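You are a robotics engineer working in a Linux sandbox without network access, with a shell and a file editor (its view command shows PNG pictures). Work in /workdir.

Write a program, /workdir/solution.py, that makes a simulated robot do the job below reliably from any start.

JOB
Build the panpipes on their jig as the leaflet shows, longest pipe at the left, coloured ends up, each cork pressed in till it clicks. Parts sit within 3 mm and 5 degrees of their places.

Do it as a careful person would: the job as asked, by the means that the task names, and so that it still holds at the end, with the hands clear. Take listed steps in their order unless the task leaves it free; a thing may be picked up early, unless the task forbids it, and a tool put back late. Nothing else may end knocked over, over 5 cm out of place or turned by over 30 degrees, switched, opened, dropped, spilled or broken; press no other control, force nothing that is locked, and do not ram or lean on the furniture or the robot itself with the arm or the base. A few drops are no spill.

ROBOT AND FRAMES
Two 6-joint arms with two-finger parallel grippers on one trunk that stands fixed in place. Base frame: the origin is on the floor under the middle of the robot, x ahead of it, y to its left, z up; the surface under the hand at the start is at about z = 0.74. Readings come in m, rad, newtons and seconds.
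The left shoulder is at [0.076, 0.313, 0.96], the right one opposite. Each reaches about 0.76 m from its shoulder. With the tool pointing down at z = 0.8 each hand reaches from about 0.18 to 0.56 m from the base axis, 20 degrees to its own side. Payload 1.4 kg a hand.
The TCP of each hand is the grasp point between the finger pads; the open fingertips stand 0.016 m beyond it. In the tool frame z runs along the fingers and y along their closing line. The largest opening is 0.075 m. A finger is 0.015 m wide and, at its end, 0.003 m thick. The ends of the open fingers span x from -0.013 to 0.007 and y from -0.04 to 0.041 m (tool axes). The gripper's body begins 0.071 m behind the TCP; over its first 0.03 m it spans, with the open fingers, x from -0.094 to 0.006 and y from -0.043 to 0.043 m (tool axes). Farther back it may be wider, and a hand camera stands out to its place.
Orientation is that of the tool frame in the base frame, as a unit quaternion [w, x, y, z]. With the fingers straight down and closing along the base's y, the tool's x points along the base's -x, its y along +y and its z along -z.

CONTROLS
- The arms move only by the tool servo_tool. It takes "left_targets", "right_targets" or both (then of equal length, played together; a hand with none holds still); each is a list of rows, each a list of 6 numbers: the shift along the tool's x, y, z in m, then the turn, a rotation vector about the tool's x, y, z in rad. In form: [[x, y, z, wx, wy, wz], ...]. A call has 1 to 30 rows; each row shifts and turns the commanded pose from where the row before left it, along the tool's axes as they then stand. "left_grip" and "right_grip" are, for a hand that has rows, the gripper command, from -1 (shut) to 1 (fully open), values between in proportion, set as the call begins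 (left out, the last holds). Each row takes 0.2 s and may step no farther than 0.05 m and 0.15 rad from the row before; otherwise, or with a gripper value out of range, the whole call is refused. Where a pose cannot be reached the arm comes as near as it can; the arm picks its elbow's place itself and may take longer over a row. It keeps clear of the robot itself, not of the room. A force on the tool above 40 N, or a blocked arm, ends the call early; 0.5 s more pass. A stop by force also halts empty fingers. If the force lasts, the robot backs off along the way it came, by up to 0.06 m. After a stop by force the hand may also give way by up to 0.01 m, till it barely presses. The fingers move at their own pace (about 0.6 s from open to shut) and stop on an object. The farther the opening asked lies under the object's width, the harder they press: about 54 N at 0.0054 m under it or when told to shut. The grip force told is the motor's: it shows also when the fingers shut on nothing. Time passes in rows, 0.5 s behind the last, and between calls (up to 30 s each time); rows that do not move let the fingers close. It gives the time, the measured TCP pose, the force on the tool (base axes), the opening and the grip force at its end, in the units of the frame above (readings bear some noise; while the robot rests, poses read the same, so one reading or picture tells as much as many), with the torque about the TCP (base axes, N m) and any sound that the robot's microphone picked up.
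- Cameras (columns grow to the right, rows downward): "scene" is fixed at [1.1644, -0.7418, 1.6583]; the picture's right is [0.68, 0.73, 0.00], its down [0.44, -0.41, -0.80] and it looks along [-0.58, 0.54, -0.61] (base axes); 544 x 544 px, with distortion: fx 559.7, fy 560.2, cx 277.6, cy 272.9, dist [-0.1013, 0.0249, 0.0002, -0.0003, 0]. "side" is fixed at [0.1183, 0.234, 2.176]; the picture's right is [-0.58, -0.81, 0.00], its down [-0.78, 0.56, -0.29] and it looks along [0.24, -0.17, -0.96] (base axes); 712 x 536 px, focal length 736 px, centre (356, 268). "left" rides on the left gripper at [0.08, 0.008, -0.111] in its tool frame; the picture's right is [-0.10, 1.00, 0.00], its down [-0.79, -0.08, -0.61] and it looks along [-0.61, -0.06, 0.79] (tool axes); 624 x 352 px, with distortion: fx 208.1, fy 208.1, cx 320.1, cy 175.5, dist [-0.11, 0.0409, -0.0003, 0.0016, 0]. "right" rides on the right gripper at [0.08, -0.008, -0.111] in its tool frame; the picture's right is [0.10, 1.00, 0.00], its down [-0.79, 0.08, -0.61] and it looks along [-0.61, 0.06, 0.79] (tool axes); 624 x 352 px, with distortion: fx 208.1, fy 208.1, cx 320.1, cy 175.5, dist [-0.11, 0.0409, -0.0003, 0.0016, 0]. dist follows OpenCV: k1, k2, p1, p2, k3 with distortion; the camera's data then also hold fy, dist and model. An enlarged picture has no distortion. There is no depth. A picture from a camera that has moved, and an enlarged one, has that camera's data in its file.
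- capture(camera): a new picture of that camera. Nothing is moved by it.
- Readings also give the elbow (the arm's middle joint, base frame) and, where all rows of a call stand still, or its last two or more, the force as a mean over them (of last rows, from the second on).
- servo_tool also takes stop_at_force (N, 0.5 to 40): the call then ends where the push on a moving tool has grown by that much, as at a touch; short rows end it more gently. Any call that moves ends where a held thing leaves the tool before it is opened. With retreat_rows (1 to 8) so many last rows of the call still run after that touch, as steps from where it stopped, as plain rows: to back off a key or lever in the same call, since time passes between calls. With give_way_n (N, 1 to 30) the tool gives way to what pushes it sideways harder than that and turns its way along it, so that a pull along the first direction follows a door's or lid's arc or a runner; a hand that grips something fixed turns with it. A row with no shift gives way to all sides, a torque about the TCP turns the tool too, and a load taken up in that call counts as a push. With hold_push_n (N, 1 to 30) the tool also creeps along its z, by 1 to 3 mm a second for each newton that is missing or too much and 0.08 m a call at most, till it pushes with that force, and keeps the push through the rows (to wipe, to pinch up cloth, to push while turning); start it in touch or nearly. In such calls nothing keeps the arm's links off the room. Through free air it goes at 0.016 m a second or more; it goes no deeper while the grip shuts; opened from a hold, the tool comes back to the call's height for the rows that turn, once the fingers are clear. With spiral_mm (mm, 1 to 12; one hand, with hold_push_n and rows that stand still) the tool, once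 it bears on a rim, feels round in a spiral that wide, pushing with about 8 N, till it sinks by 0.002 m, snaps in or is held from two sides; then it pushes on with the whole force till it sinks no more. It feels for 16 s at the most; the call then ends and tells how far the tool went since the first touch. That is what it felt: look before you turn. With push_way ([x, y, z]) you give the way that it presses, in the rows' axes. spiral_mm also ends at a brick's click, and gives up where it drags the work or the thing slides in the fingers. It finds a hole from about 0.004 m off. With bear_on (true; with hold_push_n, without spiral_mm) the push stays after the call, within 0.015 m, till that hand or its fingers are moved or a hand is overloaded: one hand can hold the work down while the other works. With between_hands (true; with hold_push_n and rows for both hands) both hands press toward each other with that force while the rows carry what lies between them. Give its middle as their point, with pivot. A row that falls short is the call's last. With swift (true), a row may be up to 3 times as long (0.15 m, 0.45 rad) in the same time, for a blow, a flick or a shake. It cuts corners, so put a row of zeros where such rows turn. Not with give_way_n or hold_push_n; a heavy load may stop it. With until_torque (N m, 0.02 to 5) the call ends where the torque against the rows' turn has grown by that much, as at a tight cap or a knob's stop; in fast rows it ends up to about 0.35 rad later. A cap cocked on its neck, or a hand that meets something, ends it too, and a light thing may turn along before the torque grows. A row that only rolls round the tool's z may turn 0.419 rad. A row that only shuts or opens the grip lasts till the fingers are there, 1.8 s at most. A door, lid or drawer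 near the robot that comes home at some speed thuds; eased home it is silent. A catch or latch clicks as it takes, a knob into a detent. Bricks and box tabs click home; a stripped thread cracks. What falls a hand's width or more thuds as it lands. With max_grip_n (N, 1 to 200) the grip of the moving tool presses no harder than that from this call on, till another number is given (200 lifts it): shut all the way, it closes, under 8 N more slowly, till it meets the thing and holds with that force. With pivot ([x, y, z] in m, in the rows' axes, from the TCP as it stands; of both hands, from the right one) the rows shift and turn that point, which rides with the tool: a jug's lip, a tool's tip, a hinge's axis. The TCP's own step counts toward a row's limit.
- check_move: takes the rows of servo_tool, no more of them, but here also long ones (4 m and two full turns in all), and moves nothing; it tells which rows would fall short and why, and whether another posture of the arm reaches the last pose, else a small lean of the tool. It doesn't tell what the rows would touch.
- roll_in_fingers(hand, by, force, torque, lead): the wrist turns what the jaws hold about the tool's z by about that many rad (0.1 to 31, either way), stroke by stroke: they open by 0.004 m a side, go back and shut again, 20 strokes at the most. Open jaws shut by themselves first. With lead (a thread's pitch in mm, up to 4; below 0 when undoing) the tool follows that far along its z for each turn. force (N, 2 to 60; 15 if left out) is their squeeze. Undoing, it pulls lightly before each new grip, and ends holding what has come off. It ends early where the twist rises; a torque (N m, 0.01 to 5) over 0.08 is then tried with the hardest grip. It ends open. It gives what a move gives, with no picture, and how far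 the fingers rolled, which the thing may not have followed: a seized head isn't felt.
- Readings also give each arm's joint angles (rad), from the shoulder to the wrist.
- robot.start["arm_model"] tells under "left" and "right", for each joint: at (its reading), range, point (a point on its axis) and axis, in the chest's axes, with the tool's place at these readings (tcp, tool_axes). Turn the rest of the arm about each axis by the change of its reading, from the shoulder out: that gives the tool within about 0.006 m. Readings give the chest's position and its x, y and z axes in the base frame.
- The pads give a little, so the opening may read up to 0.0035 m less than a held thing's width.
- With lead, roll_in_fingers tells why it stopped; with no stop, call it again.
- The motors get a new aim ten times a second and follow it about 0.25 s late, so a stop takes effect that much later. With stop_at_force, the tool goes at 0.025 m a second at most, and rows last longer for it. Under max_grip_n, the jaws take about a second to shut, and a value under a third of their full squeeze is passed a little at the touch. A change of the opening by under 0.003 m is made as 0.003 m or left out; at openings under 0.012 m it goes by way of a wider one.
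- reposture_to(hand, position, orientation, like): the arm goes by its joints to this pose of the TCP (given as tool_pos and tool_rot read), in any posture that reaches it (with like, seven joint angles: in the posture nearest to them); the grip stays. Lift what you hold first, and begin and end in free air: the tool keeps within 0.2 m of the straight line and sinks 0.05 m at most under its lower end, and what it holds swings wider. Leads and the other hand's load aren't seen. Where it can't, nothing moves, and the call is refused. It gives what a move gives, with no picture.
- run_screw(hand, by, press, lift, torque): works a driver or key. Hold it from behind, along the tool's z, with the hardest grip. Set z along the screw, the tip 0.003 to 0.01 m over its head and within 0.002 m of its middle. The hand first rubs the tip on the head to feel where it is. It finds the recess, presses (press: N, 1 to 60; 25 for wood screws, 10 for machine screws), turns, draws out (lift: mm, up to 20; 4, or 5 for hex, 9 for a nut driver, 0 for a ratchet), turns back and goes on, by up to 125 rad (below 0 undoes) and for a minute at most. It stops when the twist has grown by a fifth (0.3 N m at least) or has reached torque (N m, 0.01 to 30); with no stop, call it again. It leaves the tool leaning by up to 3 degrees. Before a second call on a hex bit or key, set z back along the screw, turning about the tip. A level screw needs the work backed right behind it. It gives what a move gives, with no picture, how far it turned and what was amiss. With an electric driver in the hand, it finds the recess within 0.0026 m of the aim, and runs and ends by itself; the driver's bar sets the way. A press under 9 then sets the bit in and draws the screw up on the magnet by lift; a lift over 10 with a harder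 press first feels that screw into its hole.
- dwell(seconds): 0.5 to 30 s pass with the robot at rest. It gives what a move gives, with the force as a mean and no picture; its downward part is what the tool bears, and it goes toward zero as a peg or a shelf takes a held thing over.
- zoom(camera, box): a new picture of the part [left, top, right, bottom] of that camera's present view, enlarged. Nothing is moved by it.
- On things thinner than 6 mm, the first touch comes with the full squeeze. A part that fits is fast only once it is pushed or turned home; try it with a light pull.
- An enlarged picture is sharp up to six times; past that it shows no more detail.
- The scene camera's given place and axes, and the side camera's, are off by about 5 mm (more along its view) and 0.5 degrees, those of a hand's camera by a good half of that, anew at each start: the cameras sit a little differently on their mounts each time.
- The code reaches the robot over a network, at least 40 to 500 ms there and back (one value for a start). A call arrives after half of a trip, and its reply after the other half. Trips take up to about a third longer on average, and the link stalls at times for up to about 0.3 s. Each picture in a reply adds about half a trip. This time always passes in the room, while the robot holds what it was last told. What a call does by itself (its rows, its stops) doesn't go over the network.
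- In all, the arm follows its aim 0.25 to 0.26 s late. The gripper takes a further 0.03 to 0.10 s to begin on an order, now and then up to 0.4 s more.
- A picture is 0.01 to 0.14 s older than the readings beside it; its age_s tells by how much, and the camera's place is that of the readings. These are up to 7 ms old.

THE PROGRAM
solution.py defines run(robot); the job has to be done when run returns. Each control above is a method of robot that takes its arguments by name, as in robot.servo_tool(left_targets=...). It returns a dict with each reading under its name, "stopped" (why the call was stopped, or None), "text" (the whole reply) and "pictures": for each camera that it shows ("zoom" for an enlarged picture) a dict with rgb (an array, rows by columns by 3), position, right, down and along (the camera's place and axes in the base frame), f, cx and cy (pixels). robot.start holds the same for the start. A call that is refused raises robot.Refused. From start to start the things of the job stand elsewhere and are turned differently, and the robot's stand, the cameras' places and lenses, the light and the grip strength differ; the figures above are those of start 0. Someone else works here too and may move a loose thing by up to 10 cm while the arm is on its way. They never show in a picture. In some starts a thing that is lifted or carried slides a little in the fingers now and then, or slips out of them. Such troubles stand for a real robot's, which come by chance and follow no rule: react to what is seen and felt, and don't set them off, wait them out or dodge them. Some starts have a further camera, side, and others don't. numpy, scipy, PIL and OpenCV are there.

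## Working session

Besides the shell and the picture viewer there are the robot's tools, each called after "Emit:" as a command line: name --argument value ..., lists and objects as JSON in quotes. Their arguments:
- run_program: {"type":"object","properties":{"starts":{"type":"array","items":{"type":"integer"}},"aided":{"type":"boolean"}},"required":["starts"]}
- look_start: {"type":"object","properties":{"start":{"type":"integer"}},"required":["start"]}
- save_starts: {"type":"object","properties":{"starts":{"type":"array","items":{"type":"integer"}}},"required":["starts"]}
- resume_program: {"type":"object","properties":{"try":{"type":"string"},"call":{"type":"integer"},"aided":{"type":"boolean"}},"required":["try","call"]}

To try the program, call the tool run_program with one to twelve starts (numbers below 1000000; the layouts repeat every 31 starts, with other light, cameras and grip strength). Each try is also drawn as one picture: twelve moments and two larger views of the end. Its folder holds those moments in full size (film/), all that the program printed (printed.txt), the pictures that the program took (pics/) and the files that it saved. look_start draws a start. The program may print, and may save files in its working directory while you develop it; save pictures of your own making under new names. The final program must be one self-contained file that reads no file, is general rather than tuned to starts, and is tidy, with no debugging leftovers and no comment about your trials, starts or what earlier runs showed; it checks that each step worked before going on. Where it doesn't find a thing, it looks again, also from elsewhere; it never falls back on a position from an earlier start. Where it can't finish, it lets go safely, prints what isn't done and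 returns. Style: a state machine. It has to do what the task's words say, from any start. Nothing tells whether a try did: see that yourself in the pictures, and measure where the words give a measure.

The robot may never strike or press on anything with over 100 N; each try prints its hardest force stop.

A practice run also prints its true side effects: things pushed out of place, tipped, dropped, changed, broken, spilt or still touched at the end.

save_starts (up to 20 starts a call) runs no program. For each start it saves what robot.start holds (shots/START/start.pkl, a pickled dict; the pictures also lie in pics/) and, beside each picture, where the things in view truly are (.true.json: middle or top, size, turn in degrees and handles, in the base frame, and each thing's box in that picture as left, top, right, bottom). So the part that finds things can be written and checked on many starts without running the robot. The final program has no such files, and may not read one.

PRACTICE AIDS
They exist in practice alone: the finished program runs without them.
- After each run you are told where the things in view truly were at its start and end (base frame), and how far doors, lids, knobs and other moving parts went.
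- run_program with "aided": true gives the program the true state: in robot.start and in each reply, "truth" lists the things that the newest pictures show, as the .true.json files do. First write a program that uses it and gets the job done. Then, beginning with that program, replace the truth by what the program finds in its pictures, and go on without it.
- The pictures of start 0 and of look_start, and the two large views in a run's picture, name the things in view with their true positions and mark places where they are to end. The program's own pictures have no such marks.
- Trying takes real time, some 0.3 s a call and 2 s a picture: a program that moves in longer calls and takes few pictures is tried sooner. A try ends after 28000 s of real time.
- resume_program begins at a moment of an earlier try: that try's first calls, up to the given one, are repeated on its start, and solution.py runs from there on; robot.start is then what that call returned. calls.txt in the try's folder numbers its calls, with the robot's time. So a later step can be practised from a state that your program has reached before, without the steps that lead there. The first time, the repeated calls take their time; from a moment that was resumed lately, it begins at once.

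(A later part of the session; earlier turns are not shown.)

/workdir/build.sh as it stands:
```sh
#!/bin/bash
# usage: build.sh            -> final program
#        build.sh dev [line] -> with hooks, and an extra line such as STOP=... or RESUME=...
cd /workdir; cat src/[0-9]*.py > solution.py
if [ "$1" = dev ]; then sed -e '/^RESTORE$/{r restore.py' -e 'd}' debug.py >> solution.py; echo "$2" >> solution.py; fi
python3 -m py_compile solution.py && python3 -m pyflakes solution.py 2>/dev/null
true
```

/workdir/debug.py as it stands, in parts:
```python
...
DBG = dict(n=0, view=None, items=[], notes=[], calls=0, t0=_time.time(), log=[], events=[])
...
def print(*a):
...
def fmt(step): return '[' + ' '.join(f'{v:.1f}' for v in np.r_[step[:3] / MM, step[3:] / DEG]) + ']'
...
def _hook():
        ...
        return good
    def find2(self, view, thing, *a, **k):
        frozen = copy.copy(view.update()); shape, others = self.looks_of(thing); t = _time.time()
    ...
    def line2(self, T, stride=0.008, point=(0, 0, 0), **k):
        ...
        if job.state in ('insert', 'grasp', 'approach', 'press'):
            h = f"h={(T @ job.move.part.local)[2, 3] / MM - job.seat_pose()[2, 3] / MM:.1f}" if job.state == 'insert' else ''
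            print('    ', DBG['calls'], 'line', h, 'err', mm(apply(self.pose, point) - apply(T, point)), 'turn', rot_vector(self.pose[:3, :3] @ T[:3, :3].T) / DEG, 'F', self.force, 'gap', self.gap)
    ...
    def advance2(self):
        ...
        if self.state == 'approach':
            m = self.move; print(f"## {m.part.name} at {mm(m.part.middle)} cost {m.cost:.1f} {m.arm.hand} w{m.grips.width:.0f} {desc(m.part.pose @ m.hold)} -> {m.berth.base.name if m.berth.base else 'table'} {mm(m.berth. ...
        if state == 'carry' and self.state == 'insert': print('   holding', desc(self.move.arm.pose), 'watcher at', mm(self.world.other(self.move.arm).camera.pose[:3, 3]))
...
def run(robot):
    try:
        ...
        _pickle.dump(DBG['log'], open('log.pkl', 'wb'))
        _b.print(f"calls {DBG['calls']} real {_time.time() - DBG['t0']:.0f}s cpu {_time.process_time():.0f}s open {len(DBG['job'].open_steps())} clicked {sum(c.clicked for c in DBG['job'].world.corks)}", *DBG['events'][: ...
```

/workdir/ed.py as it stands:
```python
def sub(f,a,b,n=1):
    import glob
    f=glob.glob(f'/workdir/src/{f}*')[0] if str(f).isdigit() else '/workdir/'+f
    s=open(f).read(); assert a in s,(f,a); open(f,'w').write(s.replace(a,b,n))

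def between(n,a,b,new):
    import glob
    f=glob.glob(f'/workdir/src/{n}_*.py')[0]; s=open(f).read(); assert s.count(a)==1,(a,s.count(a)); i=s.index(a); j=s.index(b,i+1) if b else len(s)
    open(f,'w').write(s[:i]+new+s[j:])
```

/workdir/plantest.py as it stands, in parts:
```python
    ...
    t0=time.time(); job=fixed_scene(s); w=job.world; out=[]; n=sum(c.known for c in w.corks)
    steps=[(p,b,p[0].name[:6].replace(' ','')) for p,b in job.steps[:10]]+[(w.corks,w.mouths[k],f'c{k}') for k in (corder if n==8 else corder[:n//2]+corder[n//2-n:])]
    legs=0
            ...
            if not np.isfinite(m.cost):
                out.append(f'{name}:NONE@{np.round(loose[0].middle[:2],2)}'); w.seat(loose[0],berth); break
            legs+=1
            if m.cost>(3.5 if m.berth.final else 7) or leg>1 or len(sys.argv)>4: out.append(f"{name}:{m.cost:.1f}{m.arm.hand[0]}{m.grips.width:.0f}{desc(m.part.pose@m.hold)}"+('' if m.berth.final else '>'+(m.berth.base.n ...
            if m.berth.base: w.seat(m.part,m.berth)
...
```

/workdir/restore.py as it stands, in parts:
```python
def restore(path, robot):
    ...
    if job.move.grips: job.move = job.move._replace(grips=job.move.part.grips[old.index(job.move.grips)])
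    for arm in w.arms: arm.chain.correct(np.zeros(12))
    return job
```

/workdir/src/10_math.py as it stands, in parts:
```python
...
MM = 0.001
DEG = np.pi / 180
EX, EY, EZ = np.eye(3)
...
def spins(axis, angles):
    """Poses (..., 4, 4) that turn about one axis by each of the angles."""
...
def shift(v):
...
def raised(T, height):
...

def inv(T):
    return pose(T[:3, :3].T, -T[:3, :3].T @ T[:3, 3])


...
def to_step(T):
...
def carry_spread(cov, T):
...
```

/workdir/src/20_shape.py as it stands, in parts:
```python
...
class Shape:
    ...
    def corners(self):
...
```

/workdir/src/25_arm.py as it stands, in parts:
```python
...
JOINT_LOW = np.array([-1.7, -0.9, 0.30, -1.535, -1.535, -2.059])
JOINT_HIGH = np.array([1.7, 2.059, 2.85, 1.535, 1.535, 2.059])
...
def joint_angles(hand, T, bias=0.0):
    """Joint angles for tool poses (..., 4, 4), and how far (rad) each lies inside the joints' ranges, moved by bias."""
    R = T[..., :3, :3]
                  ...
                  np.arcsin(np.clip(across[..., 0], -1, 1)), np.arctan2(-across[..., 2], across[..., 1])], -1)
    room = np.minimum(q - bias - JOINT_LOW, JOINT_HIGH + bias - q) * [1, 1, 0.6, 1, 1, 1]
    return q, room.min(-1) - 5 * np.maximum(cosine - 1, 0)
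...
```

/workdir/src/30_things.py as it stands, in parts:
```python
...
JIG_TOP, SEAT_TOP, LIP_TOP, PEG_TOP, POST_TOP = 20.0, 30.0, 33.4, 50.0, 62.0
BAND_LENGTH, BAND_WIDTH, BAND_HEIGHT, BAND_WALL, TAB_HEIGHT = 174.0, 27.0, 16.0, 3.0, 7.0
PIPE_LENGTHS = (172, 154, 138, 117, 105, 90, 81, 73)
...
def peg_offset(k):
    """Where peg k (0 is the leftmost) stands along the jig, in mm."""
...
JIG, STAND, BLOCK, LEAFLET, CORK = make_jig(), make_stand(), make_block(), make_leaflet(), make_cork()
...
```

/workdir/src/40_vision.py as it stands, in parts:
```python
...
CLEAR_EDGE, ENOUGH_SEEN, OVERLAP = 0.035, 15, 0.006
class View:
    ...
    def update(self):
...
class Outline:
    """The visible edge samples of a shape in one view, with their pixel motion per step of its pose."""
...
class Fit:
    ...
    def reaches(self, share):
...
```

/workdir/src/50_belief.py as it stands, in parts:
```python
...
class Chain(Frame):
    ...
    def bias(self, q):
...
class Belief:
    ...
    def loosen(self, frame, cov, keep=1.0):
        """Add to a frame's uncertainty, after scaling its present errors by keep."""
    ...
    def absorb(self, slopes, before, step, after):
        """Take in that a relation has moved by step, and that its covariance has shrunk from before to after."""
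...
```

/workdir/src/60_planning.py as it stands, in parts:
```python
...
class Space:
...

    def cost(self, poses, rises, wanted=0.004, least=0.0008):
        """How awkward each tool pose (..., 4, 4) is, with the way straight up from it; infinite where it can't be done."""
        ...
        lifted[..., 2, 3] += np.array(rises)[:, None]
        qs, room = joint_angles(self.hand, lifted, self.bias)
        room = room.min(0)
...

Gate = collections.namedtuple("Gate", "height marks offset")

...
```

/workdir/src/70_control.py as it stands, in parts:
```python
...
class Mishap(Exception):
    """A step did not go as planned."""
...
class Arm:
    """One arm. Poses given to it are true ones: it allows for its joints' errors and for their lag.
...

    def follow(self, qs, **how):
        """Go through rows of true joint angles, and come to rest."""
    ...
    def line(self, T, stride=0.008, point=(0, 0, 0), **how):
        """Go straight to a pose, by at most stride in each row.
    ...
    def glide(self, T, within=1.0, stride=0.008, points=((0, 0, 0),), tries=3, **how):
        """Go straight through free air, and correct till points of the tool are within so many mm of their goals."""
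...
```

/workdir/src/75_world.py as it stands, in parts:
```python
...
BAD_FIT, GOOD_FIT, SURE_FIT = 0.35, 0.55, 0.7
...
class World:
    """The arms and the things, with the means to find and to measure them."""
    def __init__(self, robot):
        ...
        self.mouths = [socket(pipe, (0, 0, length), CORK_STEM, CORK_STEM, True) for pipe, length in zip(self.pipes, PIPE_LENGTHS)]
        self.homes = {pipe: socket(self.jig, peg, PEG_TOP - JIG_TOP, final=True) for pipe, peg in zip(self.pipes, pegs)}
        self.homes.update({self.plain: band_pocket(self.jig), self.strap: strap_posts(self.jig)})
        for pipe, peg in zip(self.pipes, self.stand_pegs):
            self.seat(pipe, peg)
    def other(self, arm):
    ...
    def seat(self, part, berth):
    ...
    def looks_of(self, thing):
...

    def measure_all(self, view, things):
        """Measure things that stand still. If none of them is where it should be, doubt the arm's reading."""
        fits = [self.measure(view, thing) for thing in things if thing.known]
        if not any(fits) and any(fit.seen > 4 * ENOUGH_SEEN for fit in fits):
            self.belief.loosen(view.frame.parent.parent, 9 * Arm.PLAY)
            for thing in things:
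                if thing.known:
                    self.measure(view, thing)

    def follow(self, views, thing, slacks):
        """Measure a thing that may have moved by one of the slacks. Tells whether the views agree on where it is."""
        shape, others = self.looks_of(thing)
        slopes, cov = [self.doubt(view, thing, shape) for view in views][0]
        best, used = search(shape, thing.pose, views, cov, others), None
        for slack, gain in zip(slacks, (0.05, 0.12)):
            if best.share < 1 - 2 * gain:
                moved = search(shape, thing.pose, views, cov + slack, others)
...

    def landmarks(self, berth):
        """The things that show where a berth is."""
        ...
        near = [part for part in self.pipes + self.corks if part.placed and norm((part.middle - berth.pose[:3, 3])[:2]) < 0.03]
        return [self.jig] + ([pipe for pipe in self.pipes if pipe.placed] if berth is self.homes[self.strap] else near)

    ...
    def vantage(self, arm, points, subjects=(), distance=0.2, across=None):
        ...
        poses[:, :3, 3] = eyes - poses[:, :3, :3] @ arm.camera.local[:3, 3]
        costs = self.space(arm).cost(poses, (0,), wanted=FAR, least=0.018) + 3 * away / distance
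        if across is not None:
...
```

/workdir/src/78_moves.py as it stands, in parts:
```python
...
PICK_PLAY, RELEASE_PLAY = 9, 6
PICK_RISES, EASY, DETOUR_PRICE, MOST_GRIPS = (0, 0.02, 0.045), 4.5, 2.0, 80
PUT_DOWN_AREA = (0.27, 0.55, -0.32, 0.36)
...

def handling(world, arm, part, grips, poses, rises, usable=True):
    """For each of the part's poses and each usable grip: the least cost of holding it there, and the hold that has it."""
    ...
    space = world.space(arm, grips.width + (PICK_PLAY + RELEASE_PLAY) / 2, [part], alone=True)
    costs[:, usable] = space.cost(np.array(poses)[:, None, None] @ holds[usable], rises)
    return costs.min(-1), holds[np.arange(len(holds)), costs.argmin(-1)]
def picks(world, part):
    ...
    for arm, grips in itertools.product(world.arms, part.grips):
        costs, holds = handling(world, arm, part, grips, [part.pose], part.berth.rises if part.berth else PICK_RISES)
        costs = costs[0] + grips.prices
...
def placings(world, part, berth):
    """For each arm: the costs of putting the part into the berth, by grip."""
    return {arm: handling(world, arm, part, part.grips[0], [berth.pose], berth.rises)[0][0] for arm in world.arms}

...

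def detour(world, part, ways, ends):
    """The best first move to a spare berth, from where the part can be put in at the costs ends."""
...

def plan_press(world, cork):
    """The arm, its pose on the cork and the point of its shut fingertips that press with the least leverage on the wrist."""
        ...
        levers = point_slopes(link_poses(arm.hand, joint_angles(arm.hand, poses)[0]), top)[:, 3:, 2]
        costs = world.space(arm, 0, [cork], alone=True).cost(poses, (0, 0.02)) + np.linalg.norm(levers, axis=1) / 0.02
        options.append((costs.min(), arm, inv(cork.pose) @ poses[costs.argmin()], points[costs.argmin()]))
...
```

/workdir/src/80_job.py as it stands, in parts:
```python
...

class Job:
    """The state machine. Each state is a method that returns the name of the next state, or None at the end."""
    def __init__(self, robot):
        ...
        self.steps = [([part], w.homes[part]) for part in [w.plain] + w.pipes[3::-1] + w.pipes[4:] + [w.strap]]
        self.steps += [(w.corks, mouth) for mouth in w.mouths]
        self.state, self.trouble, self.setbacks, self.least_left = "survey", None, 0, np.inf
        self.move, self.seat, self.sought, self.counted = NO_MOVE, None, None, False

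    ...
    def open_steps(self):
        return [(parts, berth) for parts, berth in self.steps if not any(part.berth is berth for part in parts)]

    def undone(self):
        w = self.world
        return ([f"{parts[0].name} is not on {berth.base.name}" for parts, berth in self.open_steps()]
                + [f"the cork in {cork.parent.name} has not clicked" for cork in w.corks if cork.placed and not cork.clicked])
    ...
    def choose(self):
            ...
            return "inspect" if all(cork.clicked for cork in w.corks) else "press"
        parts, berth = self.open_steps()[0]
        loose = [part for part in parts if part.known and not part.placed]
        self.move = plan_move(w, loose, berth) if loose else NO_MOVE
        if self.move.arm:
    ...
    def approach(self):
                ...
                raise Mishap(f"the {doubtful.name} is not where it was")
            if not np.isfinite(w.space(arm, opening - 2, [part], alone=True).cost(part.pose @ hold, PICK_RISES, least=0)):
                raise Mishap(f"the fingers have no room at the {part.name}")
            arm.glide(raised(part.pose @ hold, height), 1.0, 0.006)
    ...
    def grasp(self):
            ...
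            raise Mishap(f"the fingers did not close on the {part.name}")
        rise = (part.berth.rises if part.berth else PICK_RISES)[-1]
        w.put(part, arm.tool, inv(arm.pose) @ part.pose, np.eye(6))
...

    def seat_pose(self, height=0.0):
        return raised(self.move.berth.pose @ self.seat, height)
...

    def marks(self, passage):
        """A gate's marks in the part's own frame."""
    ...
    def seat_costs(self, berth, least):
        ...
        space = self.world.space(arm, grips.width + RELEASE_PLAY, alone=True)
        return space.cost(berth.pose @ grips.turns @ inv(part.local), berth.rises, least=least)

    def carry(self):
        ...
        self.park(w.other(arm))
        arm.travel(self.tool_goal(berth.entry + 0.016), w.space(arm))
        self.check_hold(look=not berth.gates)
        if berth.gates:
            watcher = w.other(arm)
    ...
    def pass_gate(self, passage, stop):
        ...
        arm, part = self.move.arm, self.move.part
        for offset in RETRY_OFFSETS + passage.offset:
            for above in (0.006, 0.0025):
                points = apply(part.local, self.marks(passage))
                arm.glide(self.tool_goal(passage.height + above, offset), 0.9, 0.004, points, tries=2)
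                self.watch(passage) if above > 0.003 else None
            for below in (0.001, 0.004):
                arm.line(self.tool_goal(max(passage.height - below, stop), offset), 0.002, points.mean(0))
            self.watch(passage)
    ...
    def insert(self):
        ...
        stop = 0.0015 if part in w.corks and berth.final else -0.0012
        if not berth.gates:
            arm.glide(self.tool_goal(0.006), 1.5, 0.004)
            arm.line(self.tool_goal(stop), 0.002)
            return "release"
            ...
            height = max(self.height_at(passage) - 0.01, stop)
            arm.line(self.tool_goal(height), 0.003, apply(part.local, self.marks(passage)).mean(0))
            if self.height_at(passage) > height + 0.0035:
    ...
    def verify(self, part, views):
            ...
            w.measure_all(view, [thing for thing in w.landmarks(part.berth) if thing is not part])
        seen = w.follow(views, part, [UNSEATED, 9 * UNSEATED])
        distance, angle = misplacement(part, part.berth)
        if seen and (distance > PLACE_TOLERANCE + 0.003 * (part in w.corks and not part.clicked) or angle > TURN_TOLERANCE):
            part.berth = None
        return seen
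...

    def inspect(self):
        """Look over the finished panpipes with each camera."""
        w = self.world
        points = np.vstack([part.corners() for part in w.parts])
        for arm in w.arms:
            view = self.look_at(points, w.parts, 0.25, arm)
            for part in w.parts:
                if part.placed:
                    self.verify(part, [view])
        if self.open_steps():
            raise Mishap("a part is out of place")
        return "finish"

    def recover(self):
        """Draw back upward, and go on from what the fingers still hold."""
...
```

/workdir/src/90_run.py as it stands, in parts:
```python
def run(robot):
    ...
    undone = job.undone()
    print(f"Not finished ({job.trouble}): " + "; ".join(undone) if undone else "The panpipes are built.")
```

View /workdir/v/plot.png

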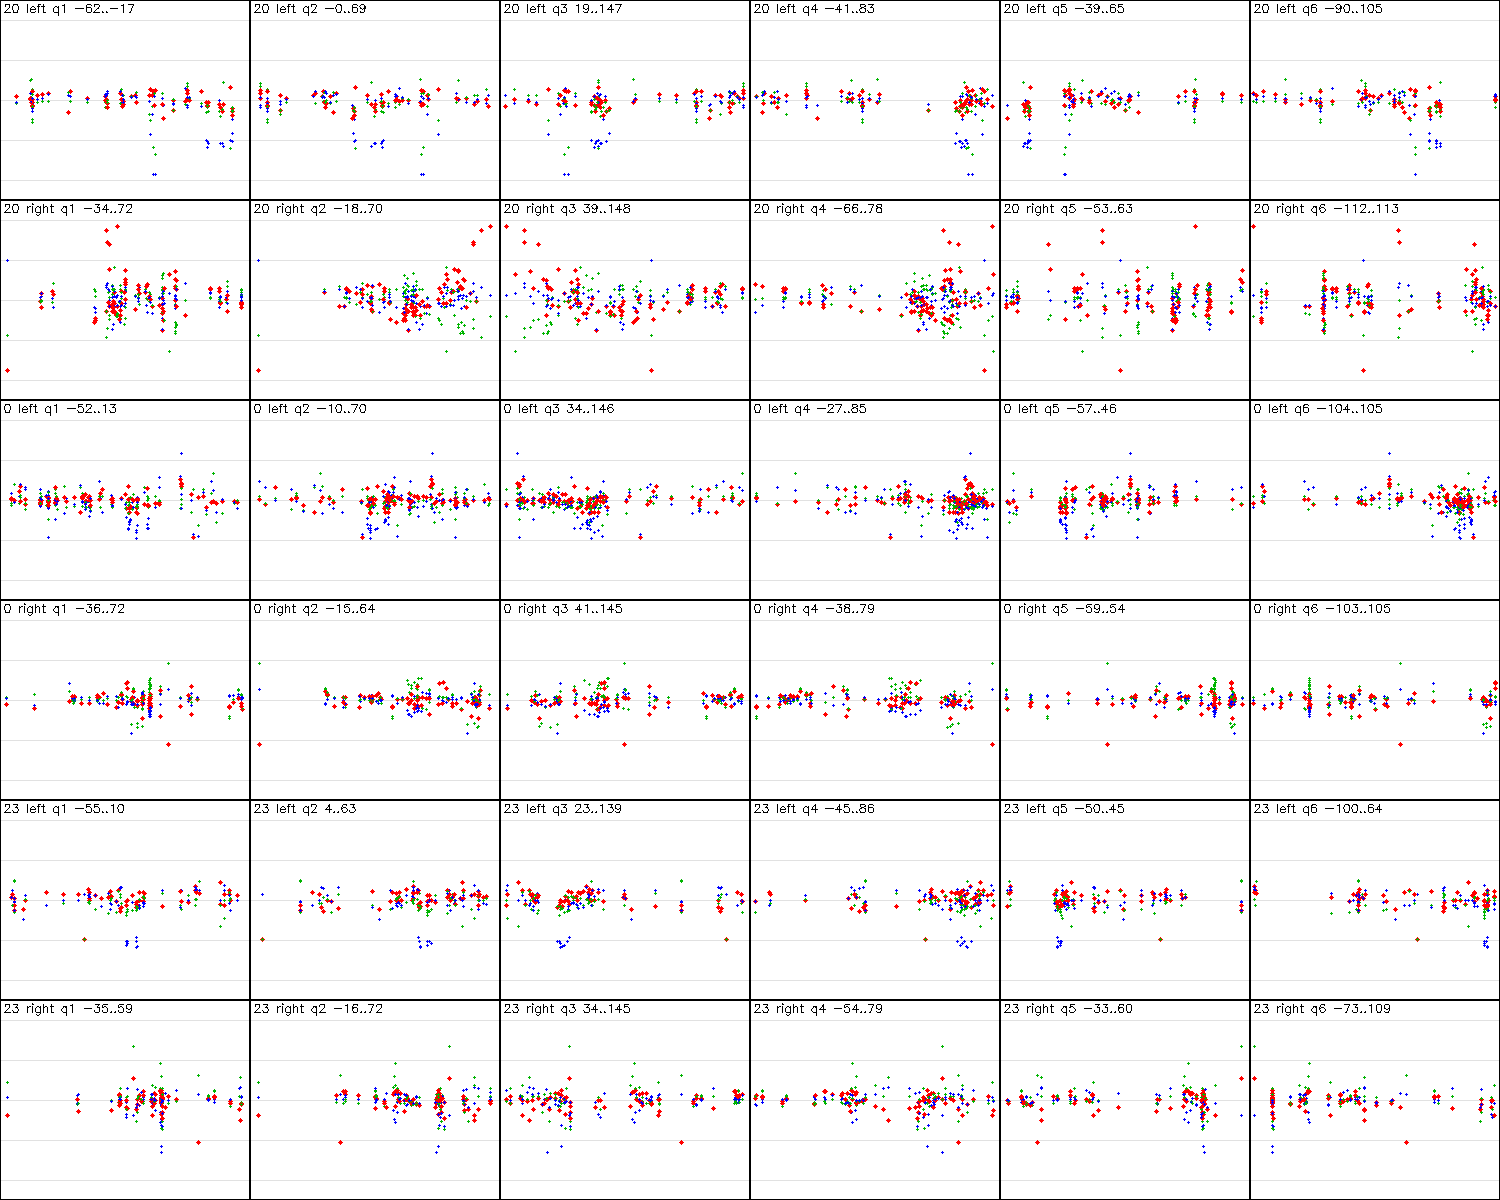

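```bash
cd /workdir && cp -r src old/src_0315 && python3 - <<'E'
from ed import sub,between
# joint ranges hold for read and true angles
sub(25,'''"""Joint angles for tool poses (..., 4, 4), and how far (rad) each lies inside the joints' ranges, moved by bias."""''',
 '''"""Joint angles for tool poses (..., 4, 4), and how far (rad) inside their ranges they lie, with and without the bias."""''')
sub(25,"np.minimum(q - bias - JOINT_LOW, JOINT_HIGH + bias - q)","np.minimum(q - np.maximum(bias, 0) - JOINT_LOW, JOINT_HIGH + np.minimum(bias, 0) - q)")
sub(10,'''def inv(T):''','''def upward(*heights):
    return np.array([shift(EZ * height) for height in heights])


def inv(T):''')
between(60,"    def cost(self, poses, rises","        qs, room = joint_angles(self.hand, lifted",'''    def cost(self, poses, way, wanted=0.004, least=0.0008):
        """How awkward each tool pose (..., 4, 4) is, moved by each motion of the way; infinite where it can't be done."""
        lifted = way[:, None] @ poses.reshape(-1, 4, 4)
''')
between(60,'Gate = collections',None,'''Gate = collections.namedtuple("Gate", "height marks stance")


def gate(height, marks, offset=0.0, pitch=0.0):
    """A narrow place on the way down to a seat, where the marks have to be in line (all in mm).

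    The part passes it offset along y, and pitched by that many degrees about its first mark.
    """
    marks = np.array(marks) * MM
    return Gate(height * MM, marks, shift(marks[0] + EY * offset * MM) @ spins(EX, pitch * DEG) @ shift(-marks[0]))


NO_GATE = gate(0, [(0, 0, 0)])


class Berth:
    """A seat for a part, on a base or on the table. The part comes down onto it from entry mm above, through gates."""

    def __init__(self, base, seat, entry=0.0, gates=(NO_GATE,), final=False, price=0.0):
        self.base, self.seat, self.entry, self.gates, self.final, self.price = base, seat, entry * MM, gates, final, price

    @property
    def pose(self):
        return self.base.pose @ self.seat if self.base else self.seat

    @property
    def lying(self):
        return self.base is None

    def lift(self, passage, height):
        """The motion that takes a part from its seat to a height, in its stance for a gate."""
        return raised(self.pose @ passage.stance @ inv(self.pose), height)

    @property
    def way(self):
        """The motions from the seat to the stations on the way in, from the bottom up."""
        first, last = self.gates[0], self.gates[-1]
        stations = [(last, 0), (last, last.height / 2 + 0.005)] + [(passage, passage.height + 0.006) for passage in self.gates[:0:-1]]
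        return np.array([self.lift(*station) for station in stations + [(first, self.entry + 0.018)]])


def socket(base, place, depth, tip=0.0, final=False):
    """The berth of a round part that goes depth mm onto a peg or into a hole; its tip lies that far under its origin."""
    return Berth(base, shift(np.array(place) * MM), depth, [gate(depth, [(0, 0, -tip)])], final)


def band_pocket(jig):
    ends = [(0, e * BAND_LENGTH / 2, -BAND_HEIGHT / 2) for e in (-1, 1)]
    return Berth(jig, raised(np.eye(4), (SEAT_TOP + BAND_HEIGHT / 2) * MM), PEG_TOP - SEAT_TOP, [gate(LIP_TOP - SEAT_TOP, ends)], True)


def strap_posts(jig, pitches=(), price=0.0):
    """The strap takes in one pipe after the other. Pitched over the long ones, it can be held lower at its short end."""
    heights = [JIG_TOP + length - POST_TOP for length in PIPE_LENGTHS]
    gates = [gate(height, [(0, peg_offset(k), -BAND_HEIGHT / 2)], 2.5 * (k == 0 or pitch > 0) + BAND_HEIGHT * np.sin(pitch * DEG), pitch)
             for k, (height, pitch) in enumerate(itertools.zip_longest(heights, pitches, fillvalue=0))]
    return Berth(jig, raised(np.eye(4), (POST_TOP + BAND_HEIGHT / 2) * MM), heights[0], gates, True, price)
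''')
between(75,"        self.homes = {pipe","        for pipe, peg in zip(self.pipes, self.stand_pegs):",'''        self.homes = {pipe: [socket(self.jig, peg, PEG_TOP - JIG_TOP, final=True)] for pipe, peg in zip(self.pipes, pegs)}
        self.homes[self.plain] = [band_pocket(self.jig)]
        self.homes[self.strap] = [strap_posts(self.jig), strap_posts(self.jig, (13, 6), 0.6), strap_posts(self.jig, (25, 14, 8), 1.2)]
''')
between(75,"    def measure_all(","    def follow(",'''    def measure_all(self, view, things):
        """Measure things that stand still. If the plainest of them isn't where it should be, doubt the arm's reading."""
        def in_sight(thing):
            shape, others = self.looks_of(thing)
            return Outline(view.update(), shape, thing.pose, others).weights.sum()

        for k, thing in enumerate(sorted((thing for thing in things if thing.known), key=in_sight, reverse=True)):
            fit = self.measure(view, thing)
            for doubt in (8, 20):
                if k == 0 and fit.share < SURE_FIT and fit.seen > 4 * ENOUGH_SEEN:
                    self.belief.loosen(view.frame.parent.parent, doubt * Arm.PLAY)
                    fit = self.measure(view, thing, max(fit.share + 0.1, GOOD_FIT))

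''')
sub(75,'''        for slack, gain in zip(slacks, (0.05, 0.12)):
            if best.share < 1 - 2 * gain:''','''        for slack, good_enough, gain in zip(slacks, (0.9, 0.65), (0.05, 0.15)):
            if best.share < good_enough:''')
sub(75,"if berth is self.homes[self.strap] else near","if berth in self.homes[self.strap] else near")
sub(75,"cost(poses, (0,), wanted","cost(poses, upward(0), wanted")
sub(78,"PICK_RISES, EASY, DETOUR_PRICE, MOST_GRIPS = (0, 0.02, 0.045), 4.5, 2.0, 80","PICK_WAY = upward(0, 0.02, 0.045)\nEASY, DETOUR_PRICE, MOST_GRIPS = 4.5, 2.0, 80")
sub(78,"poses, rises, usable=True","poses, way, usable=True")
sub(78,"holds[usable], rises)","holds[usable], way)")
sub(78,"part.berth.rises if part.berth else PICK_RISES","part.berth.way if part.berth else PICK_WAY")
sub(78,"[berth.pose], berth.rises)[0][0] for arm in world.arms}","[berth.pose], berth.way)[0][0] for arm in world.arms}")
between(78,"def detour(","def plan_press(",'''def detour(world, part, takings, ends):
    """The best first move to a spare berth, from where the part can be put in at the costs ends."""
    best, main = NO_MOVE, part.grips[0]
    takings = [taking for taking in takings if np.isfinite(taking[2]).any()]
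    for _ in range(8 if takings else 0):
        berths = spare_berths(world, part, 24)
        poses, way = [berth.pose for berth in berths], max(berths, key=lambda berth: berth.entry).way
        onward = np.min([(handling(world, arm, part, main, poses, way, np.isfinite(end))[0] + end + main.prices).min(1)
                         for arm, end in ends.items()], 0)
        for arm, grips, costs, holds in takings:
            total = handling(world, arm, part, grips, poses, way, np.isfinite(costs))[0] + costs + np.minimum(onward, 30)[:, None]
            k, j = np.unravel_index(total.argmin(), total.shape)
            best = cheapest([best, Move(total[k, j] + DETOUR_PRICE, arm, part, holds[j], grips, berths[k])])
        if best.cost < EASY + DETOUR_PRICE:
            break
    return best


def plan_move(world, parts, berths):
    """The best move that brings one of these like parts into one of the berths, or on its way there."""
    ends = {berth: placings(world, parts[0], berth) for berth in berths}
    takings = {part: list(picks(world, part)) for part in parts}
    direct = [Move((costs + ends[berth][arm]).min() + berth.price, arm, part, holds[(costs + ends[berth][arm]).argmin()], grips, berth)
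              for berth in berths for part in parts for arm, grips, costs, holds in takings[part] if grips is part.grips[0]]
    best = cheapest(direct)
    easiest = {arm: np.min([ends[berth][arm] + berth.price for berth in berths], 0) for arm in world.arms}
    if best.cost > EASY and np.isfinite(list(easiest.values())).any():
        handiest = min(parts, key=lambda part: min(taking[2].min() for taking in takings[part]))
        best = cheapest([best, detour(world, handiest, takings[handiest], easiest)])
    return best


''')
sub(78,"cost(poses, (0, 0.02))","cost(poses, upward(0, 0.02))")
sub(80,"[(w.corks, mouth) for mouth in w.mouths]","[(w.corks, [mouth]) for mouth in w.mouths]")
sub(80,"return [(parts, berth) for parts, berth in self.steps if not any(part.berth is berth for part in parts)]","return [(parts, berths) for parts, berths in self.steps if not any(part.berth in berths for part in parts)]")
sub(80,'''[f"{parts[0].name} is not on {berth.base.name}" for parts, berth in self.open_steps()]''','''[f"{parts[0].name} is not on {berths[0].base.name}" for parts, berths in self.open_steps()]''')
sub(80,"parts, berth = self.open_steps()[0]","parts, berths = self.open_steps()[0]")
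sub(80,"plan_move(w, loose, berth)","plan_move(w, loose, berths)")
sub(80,'''cost(part.pose @ hold, PICK_RISES, least=0)):
                raise Mishap(f"the fingers have no room at the {part.name}")''','''cost(part.pose @ hold, PICK_WAY, least=0)):
                self.setbacks, self.trouble = self.setbacks + 1, f"the fingers have no room at the {part.name}"
                return "choose"''')
sub(80,"rise = (part.berth.rises if part.berth else PICK_RISES)[-1]","rise = (part.berth.way if part.berth else PICK_WAY)[-1, 2, 3]")
between(80,"    def seat_pose(","    def marks(",'''    def seat_pose(self):
        return self.move.berth.pose @ self.seat

    def tool_goal(self, passage, height, offset=np.zeros(3)):
        """The tool's pose that holds the part at a height above its seat, in its stance for a gate."""
        return shift(offset) @ self.move.berth.lift(passage, height) @ self.seat_pose() @ inv(self.move.part.local)

''')
sub(80,"berth.rises, least=least","berth.way, least=least")
sub(80,"self.tool_goal(berth.entry + 0.016)","self.tool_goal(berth.gates[0], berth.entry + 0.016)")
sub(80,"self.check_hold(look=not berth.gates)\n        if berth.gates:","self.check_hold(look=berth.lying)\n        if not berth.lying:")
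sub(80,"RETRY_OFFSETS + passage.offset:","RETRY_OFFSETS:")
sub(80,"self.tool_goal(passage.height + above, offset)","self.tool_goal(passage, passage.height + above, offset)")
sub(80,"self.tool_goal(max(passage.height - below, stop), offset)","self.tool_goal(passage, max(passage.height - below, stop), offset)")
sub(80,'''        if not berth.gates:
            arm.glide(self.tool_goal(0.006), 1.5, 0.004)
            arm.line(self.tool_goal(stop), 0.002)''','''        if berth.lying:
            arm.glide(self.tool_goal(NO_GATE, 0.006), 1.5, 0.004)
            arm.line(self.tool_goal(NO_GATE, stop), 0.002)''')
sub(80,"arm.line(self.tool_goal(height), 0.003","arm.line(self.tool_goal(passage, height), 0.003")
between(80,"    def inspect(","    def recover(",'''    def inspect(self):
        """Look over the finished panpipes from several sides, till each part has been seen in its place."""
        w = self.world
        self.unseen = list(w.parts)
        for arm in w.arms * 3:
            if self.unseen:
                view = self.look_at(np.vstack([part.corners() for part in self.unseen]), self.unseen, 0.22, arm)
                self.unseen = [part for part in self.unseen if not (w.measure(view, part) and sits_right(part))]
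        return "finish"

''')
between(80,"        seen = w.follow(views, part, [UNSEATED, 9","            part.berth = None",'''        seen = w.follow(views, part, [UNSEATED, 9 * UNSEATED])
        if seen and not sits_right(part):
''')
sub(80,'''class Job:''','''def sits_right(part):
    """Whether a part is in its berth, but for the height by which a cork stands proud till it has clicked."""
    distance, angle = misplacement(part, part.berth)
    return distance < PLACE_TOLERANCE + 0.003 * (part.shape is CORK and not part.clicked) and angle < TURN_TOLERANCE


class Job:''')
sub(80,"self.move, self.seat, self.sought, self.counted = NO_MOVE, None, None, False","self.move, self.seat, self.sought, self.counted, self.unseen = NO_MOVE, None, None, False, []")
sub(90,'''    print(f"Not finished ({job.trouble}): " + "; ".join(undone) if undone else "The panpipes are built.")''','''    print(f"Not finished ({job.trouble}): " + "; ".join(undone) if undone else "The panpipes are built.")
    if job.unseen:
        print("The last look could not confirm: " + ", ".join(part.name for part in job.unseen))''')
sub('restore.py',"    for arm in w.arms: arm.chain","""    if not hasattr(job, 'unseen'):
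        job.unseen = []
        for b in w.stand_pegs + w.jig_pegs + w.holes + w.mouths + list(w.homes.values()):
            b.price = 0; b.gates = [gate(g.height / MM, g.marks / MM, g[2][1] / MM) for g in b.gates]
        w.homes = {p: [b] for p, b in w.homes.items()}; w.homes[w.strap] += World(type('R', (), {'start': pickle.load(open('/workdir/shots/0/start.pkl', 'rb'))})).homes[None] if 0 else [strap_posts(w.jig, (13, 6), 0.6), strap_posts(w.jig, (25, 14, 8), 1.2)]
        job.steps = [(p, w.homes[p[0]] if p[0] in w.homes else [b]) for p, b in job.steps]
        if job.move.berth and job.move.berth.lying: job.move.berth.gates = (NO_GATE,)
    for arm in w.arms: arm.chain""")
sub('restore.py',"World(type('R', (), {'start': pickle.load(open('/workdir/shots/0/start.pkl', 'rb'))})).homes[None] if 0 else ","")
sub('plantest.py',"(w.corks,w.mouths[k],f'c{k}')","(w.corks,[w.mouths[k]],f'c{k}')")
sub('plantest.py',"w.seat(loose[0],berth)","w.seat(loose[0],berth[0])")
sub('plantest.py',"if m.cost>(3.5 if","if m.berth.price: out.append(f'PITCH{m.berth.price}')\n            if m.cost>(3.5 if")
sub('plantest.py',"    legs=0\n","    legs=0\n    if sys.argv[3]=='0': steps=steps[:10]\n")
E
./build.sh; export OMP_NUM_THREADS=1; (python3 plantest.py 0 16 0 > v/p1.txt 2>&1 &); python3 plantest.py 16 31 0; sleep 10; cat v/p1.txt
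```

```text
16 1s +1 
17 1s +2 
18 2s +3 
19 1s +0 
20 1s +0 
21 1s +0 
22 1s +0 
23 1s +2 
24 1s +0 
25 1s +1 
26 1s +0 
27 1s +1 
28 1s +1 
29 1s +0 
30 1s +1 
0 1s +0 
1 1s +1 
2 1s +1 
3 1s +0 PITCH0.6
4 1s +0 
5 1s +1 
6 1s +1 
7 1s +1 
8 1s +1 
9 1s +1 PITCH0.6
10 1s +0 
11 1s +0 
12 1s +1 
13 1s +0 PITCH0.6
14 1s +1 
15 1s +1 
```

```bash
cd /workdir && python3 - <<'E'
from ed import sub,between
between(75,"        for k, thing in enumerate(sorted(","    def landmarks(",'''        for k, thing in enumerate(sorted((thing for thing in things if thing.known), key=in_sight, reverse=True)):
            fit = self.measure(view, thing)
            if k == 0 and fit.share < SURE_FIT and fit.seen > 4 * ENOUGH_SEEN:
                play = view.frame.parent.parent
                if self.catch_up([view], thing, play, [(8 * Arm.PLAY, SURE_FIT, 0.1), (30 * Arm.PLAY, SURE_FIT, 0.15)]):
                    self.measure(view, thing)

    def catch_up(self, views, thing, mover, trials):
        """If a thing fits clearly better after a move of the frame mover, believe that move, and tell so.

        A trial is: the move's covariance, the share at which it isn't needed, and the gain in share that it must bring.
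        """
        shape, others = self.looks_of(thing)
        slopes, cov = [self.doubt(view, thing, shape) for view in views][0]
        best, used = search(shape, thing.pose, views, cov, others), None
        for slack, enough, gain in trials:
            if best.share < enough:
                wider = cov + carry_spread(slack, inv(thing.pose) @ mover.pose)
                moved = search(shape, thing.pose, views, wider, others)
                if moved.reaches(max(GOOD_FIT, best.share + gain)):
                    best, used = moved, (slack, wider)
        if used:
            self.belief.loosen(mover, used[0])
            self.belief.absorb(slopes, used[1], to_step(inv(thing.pose) @ best.pose), 4 * best.cov)
        return bool(used)

    def follow(self, views, thing, slacks):
        """Measure a thing that may have moved by one of the slacks. Tells whether the views agree on where it is."""
        self.catch_up(views, thing, thing, zip(slacks, (0.9, 0.65), (0.05, 0.15)))
        fits = [self.measure(view, thing) for view in views]
        return any(fits) and not any(fit.seen > ENOUGH_SEEN and fit.share < BAD_FIT for fit in fits)

''')
sub('debug.py',"    def find2(","""    catch_up = World.catch_up
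    def catch_up2(self, views, thing, mover, trials):
        before = mover.pose; moved = catch_up(self, views, thing, mover, trials)
        if moved and mover is not thing: print('   ARM JUMP', fmt(to_step(inv(before) @ mover.pose)))
        return moved
    World.catch_up = catch_up2
    def find2(""")
sub('debug.py',"{'' if m.berth.final else 'DETOUR'}","{m.berth.price or ''}{'' if m.berth.final else 'DETOUR'}")
sub('debug.py',"""h = f"h={(T @ job.move.part.local)[2, 3] / MM - job.seat_pose()[2, 3] / MM:.1f}" if""","""h = f"h={(T @ job.move.part.local)[2, 3] / MM - job.seat_pose()[2, 3] / MM:.1f}" if""")
sub('debug.py',"""in DBG['job'].world.corks)}", *DBG""","""in DBG['job'].world.corks)} unseen {[p.name for p in DBG['job'].unseen]}", *DBG""")
E
cat > src/00_head.py <<'E'
"""Builds the panpipes on their jig: plain band, long pipes, short pipes, strap band, and the corks pressed home.

Everything is found and measured by fitting edge models to the pictures of the hands' cameras. One Kalman filter
holds the places of the things together with the errors of the arms' readings. One hand carries a part while the
other's camera watches it go in. The class Job, at the end of the file, is the state machine.
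"""

E
./build.sh dev; grep -n "^##\|^== choose" runs/023_start9/log.txt | sed -n '15,28p' | cut -c1-170
```

```text
315:== choose (call 189, 348s)
316:## pipe 5 at [482.7 386.4 804.5] cost 0.3 left w18 h108/t30 -> jig [522.8 164.4 759.9] 
373:== choose (call 225, 414s)
374:## pipe 6 at [432.6 439.1 797. ] cost 0.4 left w18 h108/t30 -> jig [522.9 142.6 759.8] 
427:== choose (call 259, 490s)
428:## pipe 7 at [431.1 386.1 792.5] cost 0.6 left w18 h88/t15 -> jig [522.3 120.6 759.8] 
481:== choose (call 294, 559s)
482:## pipe 8 at [434.8 489.6 788.6] cost 1.3 left w18 h-2/t15 -> jig [522.2  99.  759.8] 
538:== choose (call 330, 638s)
539:## strap band at [610.6 243.8 748. ] cost 33.5 left w3 h-4/t45 -> table [ 344.3 -230.6  748. ] DETOUR
562:== choose (call 351, 681s)
563:## strap band at [ 344.8 -232.9  748.1] cost 32.2 right w27 h9/t15 -> table [ 318.9 -162.2  748. ] DETOUR
592:== choose (call 372, 723s)
593:## strap band at [ 317.4 -160.5  747.9] cost 32.3 left w27 h-87/t15 -> table [400.6  22.1 748. ] DETOUR
```

```bash
cd /workdir && ./build.sh dev 'RESUME="/workdir/runs/023_start9/ck0330.pkl"' && tail -1 solution.py
```

```text
RESUME="/workdir/runs/023_start9/ck0330.pkl"
```

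Emit:
resume_program --try "023_start9" --call 330

```text
start 9: the program ran to its end; ended at 1466 s after 441 calls; force stops 0; side effects: none; picture: runs/024_start9/film.png
truly, at the start (base frame, m): plain band middle [0.352, 0.215, 0.748], turned 42.0 degrees; strap band middle [0.597, 0.253, 0.748], turned -94.0 degrees; cane pipe middle [0.521, 0.442, 0.838], turned -91.0 degrees; cane pipe middle [0.52, 0.39, 0.829], turned -91.0 degrees; cane pipe middle [0.522, 0.494, 0.821], turned -91.0 degrees; cane pipe middle [0.47, 0.495, 0.81], turned -91.0 degrees; cane pipe middle [0.468, 0.391, 0.804], turned -91.0 degrees; cane pipe middle [0.417, 0.444, 0.797], turned -91.0 degrees; cane pipe middle [0.416, 0.392, 0.792], turned -91.0 degrees; cane pipe middle [0.418, 0.496, 0.788], turned -91.0 degrees; tuning cork middle [0.464, 0.019, 0.749], turned -164.0 degrees; tuning cork middle [0.461, -0.03, 0.749], turned 55.0 degrees; tuning cork middle [0.403, -0.112, 0.749], turned -150.0 degrees; tuning cork middle [0.515, 0.046, 0.755], turned 0.0 degrees; tuning cork middle [0.512, -0.14, 0.749], turned -90.0 degrees; tuning cork middle [0.574, 0.069, 0.749], turned -83.0 degrees
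truly, at the end (base frame, m): plain band middle [0.51, 0.18, 0.778], turned -90.0 degrees; strap band middle [0.511, 0.179, 0.81], turned -90.0 degrees; cane pipe middle [0.51, 0.253, 0.846], turned 121.0 degrees; cane pipe middle [0.51, 0.232, 0.837], turned -161.0 degrees; cane pipe middle [0.51, 0.211, 0.829], turned -160.0 degrees; cane pipe middle [0.51, 0.191, 0.819], turned -96.0 degrees; cane pipe middle [0.51, 0.169, 0.812], turned 33.0 degrees; cane pipe middle [0.51, 0.148, 0.805], turned 37.0 degrees; cane pipe middle [0.51, 0.127, 0.801], turned 46.0 degrees; cane pipe middle [0.51, 0.106, 0.796], turned -160.0 degrees; tuning cork middle [0.475, 0.01, 0.749], turned -28.0 degrees; tuning cork middle [0.51, 0.212, 0.901], turned -132.0 degrees; tuning cork middle [0.51, 0.254, 0.935], turned -179.0 degrees; tuning cork middle [0.515, 0.046, 0.755], turned 0.0 degrees; tuning cork middle [0.314, 0.176, 0.751], turned -17.0 degrees; tuning cork middle [0.574, 0.069, 0.749], turned -83.0 degrees
calls 771 real 1342s cpu 62s open 5 clicked 0 unseen []
557 carry: the right arm finds no place to look from
639 release: the cork does not sit right
658 grasp: the fingers did not close on the cork
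686 grasp: the fingers did not close on the cork
695 approach: the cork is not where it was
702 approach: the cork is not where it was
706 approach: the cork is not where it was
710 approach: the fingers have no room at the cork
725 grasp: the fingers did not close on the cork
747 grasp: the fingers did not close on the cork
762 approach: the cork is not where it was
763 search cork
769 approach: the cork is not where it was
```

```bash
cd /workdir && grep -n "^##\|^!!\|^== \(search\|count\|set_a\)\|JUMP\|TEXT\|follow\|holding\|sits" runs/024_start9/log.txt | cut -c1-190
```

```text
2:## strap band at [610.6 243.8 748. ] cost 6.1 left w3 h-4/t20 -> table [383.8 298.8 748. ] DETOUR
17:   holding h16/t20 watcher at [ 154.1 -390.  1114.7]
23:   follow strap band True [-1.6 -0.8 -0.0 0.0 -0.0 0.1]
26:## strap band at [385.3 300.  748. ] cost 2.6 right w27 h106/t50 -> jig [522.5 173.2 809.9] 0.6
31:   follow strap band True [1.1 -0.8 -0.1 -0.0 -0.0 -0.0]
51:   follow strap band True [-0.5 1.1 1.3 0.9 -0.6 -0.2]
53:   holding h89/t63 watcher at [326.2 168.7 991.4]
442:   sits 0.8
444:## cork at [ 409.6 -119.   749. ] cost 1.2 right w18 h30/t0 -> pipe 1 [523.6 246.8 932. ] 
459:   follow cork True [-0.1 -0.2 0.7 0.0 -2.2 0.0]
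467:   follow cork True [1.0 0.1 -0.6 -0.0 0.1 -0.0]
469:   holding h10/t92 watcher at [399.1 469.6 989. ]
487:   follow cork True [0.6 -0.0 -0.7 -0.5 1.8 -0.0]
497:   sits 0.9
499:## cork at [ 593.6 -116.   760. ] cost 1.6 left w18 h-11/t55 -> pipe 2 [523.2 225.5 914. ] 
514:   follow cork True [0.8 -0.4 1.2 -0.1 -0.3 -0.1]
527:   holding h59/t54 watcher at [ 543.8 -120.2 1001.7]
566:   sits 0.9
568:## cork at [468.4 -38.1 749. ] cost 2.7 left w18 h54/t41 -> pipe 3 [522.7 204.1 898. ] 
586:!! MISHAP the right arm finds no place to look from
601:   holding h-121/t49 watcher at [ 165.9   82.1 1005.1]
643:   sits 0.7
645:## cork at [ 521.8 -148.   749. ] cost 2.9 right w18 h90/t45 -> table [357.9  49.3 749. ] DETOUR
651:   follow cork True [0.1 -2.0 0.6 -0.3 -0.0 0.0]
665:   follow cork True [-0.6 -0.4 0.6 0.1 1.7 0.1]
668:   holding h95/t43 watcher at [ 144.6  394.3 1114.2]
674:   follow cork True [0.0 -2.8 2.3 1.3 0.0 -0.0]
677:## cork at [354.7  53.5 749. ] cost 0.5 left w18 h-84/t45 -> pipe 4 [522.5 184.  876.9] 
681:   follow cork True [0.2 0.7 -4.1 -0.2 0.0 -0.0]
691:   follow cork True [-0.6 1.1 -1.7 0.2 0.1 -0.2]
703:   follow cork True [-0.7 -0.1 -3.9 0.4 -2.0 0.2]
705:   holding h-120/t44 watcher at [ 240.1  -86.5 1005.8]
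764:   call 635 TEXT ['heard: thud']
777:   follow cork True [-0.2 -0.1 -12.7 -1.4 1.4 -0.2]
778:!! MISHAP the cork does not sit right
785:## cork at [522.  184.3 866.3] cost 0.7 right w18 h59/t54 -> pipe 4 [522.3 184.3 876.9] 
801:!! MISHAP the fingers did not close on the cork
807:## cork at [521.8 184.1 866.2] cost 0.7 right w18 h59/t53 -> pipe 4 [522.1 184.1 876.9] 
824:!! MISHAP the fingers did not close on the cork
830:## cork at [521.8 184.2 866.2] cost 0.7 right w18 h59/t53 -> pipe 4 [522.2 184.2 876.9] 
834:   follow cork False [0.0 0.0 0.0 0.0 0.0 0.0]
835:!! MISHAP the cork is not where it was
838:## cork at [472.6  12.7 749. ] cost 4.1 right w18 h15/t46 -> table [329.7  -5.3 749. ] DETOUR
849:   follow cork False [0.0 0.0 0.0 0.0 0.0 0.0]
850:!! MISHAP the cork is not where it was
853:## cork at [583.2  60.3 749. ] cost 5.0 left w25 h-24/t24 -> table [409.5 313.1 749. ] DETOUR
856:   follow cork False [0.0 0.0 0.0 0.0 0.0 0.0]
857:!! MISHAP the cork is not where it was
860:## cork at [525.4  41.9 749. ] cost 6.2 right w25 h90/t36 -> table [ 380.4 -147.9  749. ] DETOUR
866:   follow cork True [5.9 -0.7 1.8 15.4 -21.0 3.2]
867:!! MISHAP the fingers have no room at the cork
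869:## cork at [527.4  42.2 754.2] cost 6.9 right w25 h8/t39 -> table [ 413.1 -155.7  749. ] DETOUR
874:   follow cork True [-0.1 1.3 -0.5 0.3 -0.2 3.4]
881:   follow cork True [0.1 0.5 -0.1 0.1 -0.2 3.5]
889:!! MISHAP the fingers did not close on the cork
892:   follow cork False [0.0 0.0 0.0 0.0 0.0 0.0]
894:## cork at [626.8 -64.7 749. ] cost 7.3 right w25 h6/t37 -> table [ 369.3 -141.4  749. ] DETOUR
903:   follow cork True [-0.1 0.3 1.9 0.7 -0.0 0.0]
911:!! MISHAP the fingers did not close on the cork
914:   ARM JUMP [-6.6 -10.0 11.8 -0.8 -2.3 -1.6]
917:   follow cork True [1.0 12.0 9.7 -1.2 -4.0 -2.4]
920:## cork at [633.2 -49.6 749.6] cost 5.8 right w25 h5/t40 -> table [386.6  75.9 749. ] DETOUR
923:   ARM JUMP [-5.8 10.3 1.6 -1.8 0.4 -2.2]
926:   follow cork True [-1.3 0.5 1.7 0.4 1.1 1.4]
931:   ARM JUMP [-7.7 7.2 4.8 -1.2 -0.5 -1.1]
934:   follow cork False [0.0 0.0 0.0 0.0 0.0 0.0]
935:!! MISHAP the cork is not where it was
938:== search (call 763, 1327s)
944:## cork at [486.3  17.3 749. ] cost 2.8 right w18 h64/t30 -> table [373.  31. 749.] DETOUR
946:   follow cork False [0.0 0.0 0.0 0.0 0.0 0.0]
947:!! MISHAP the cork is not where it was
```

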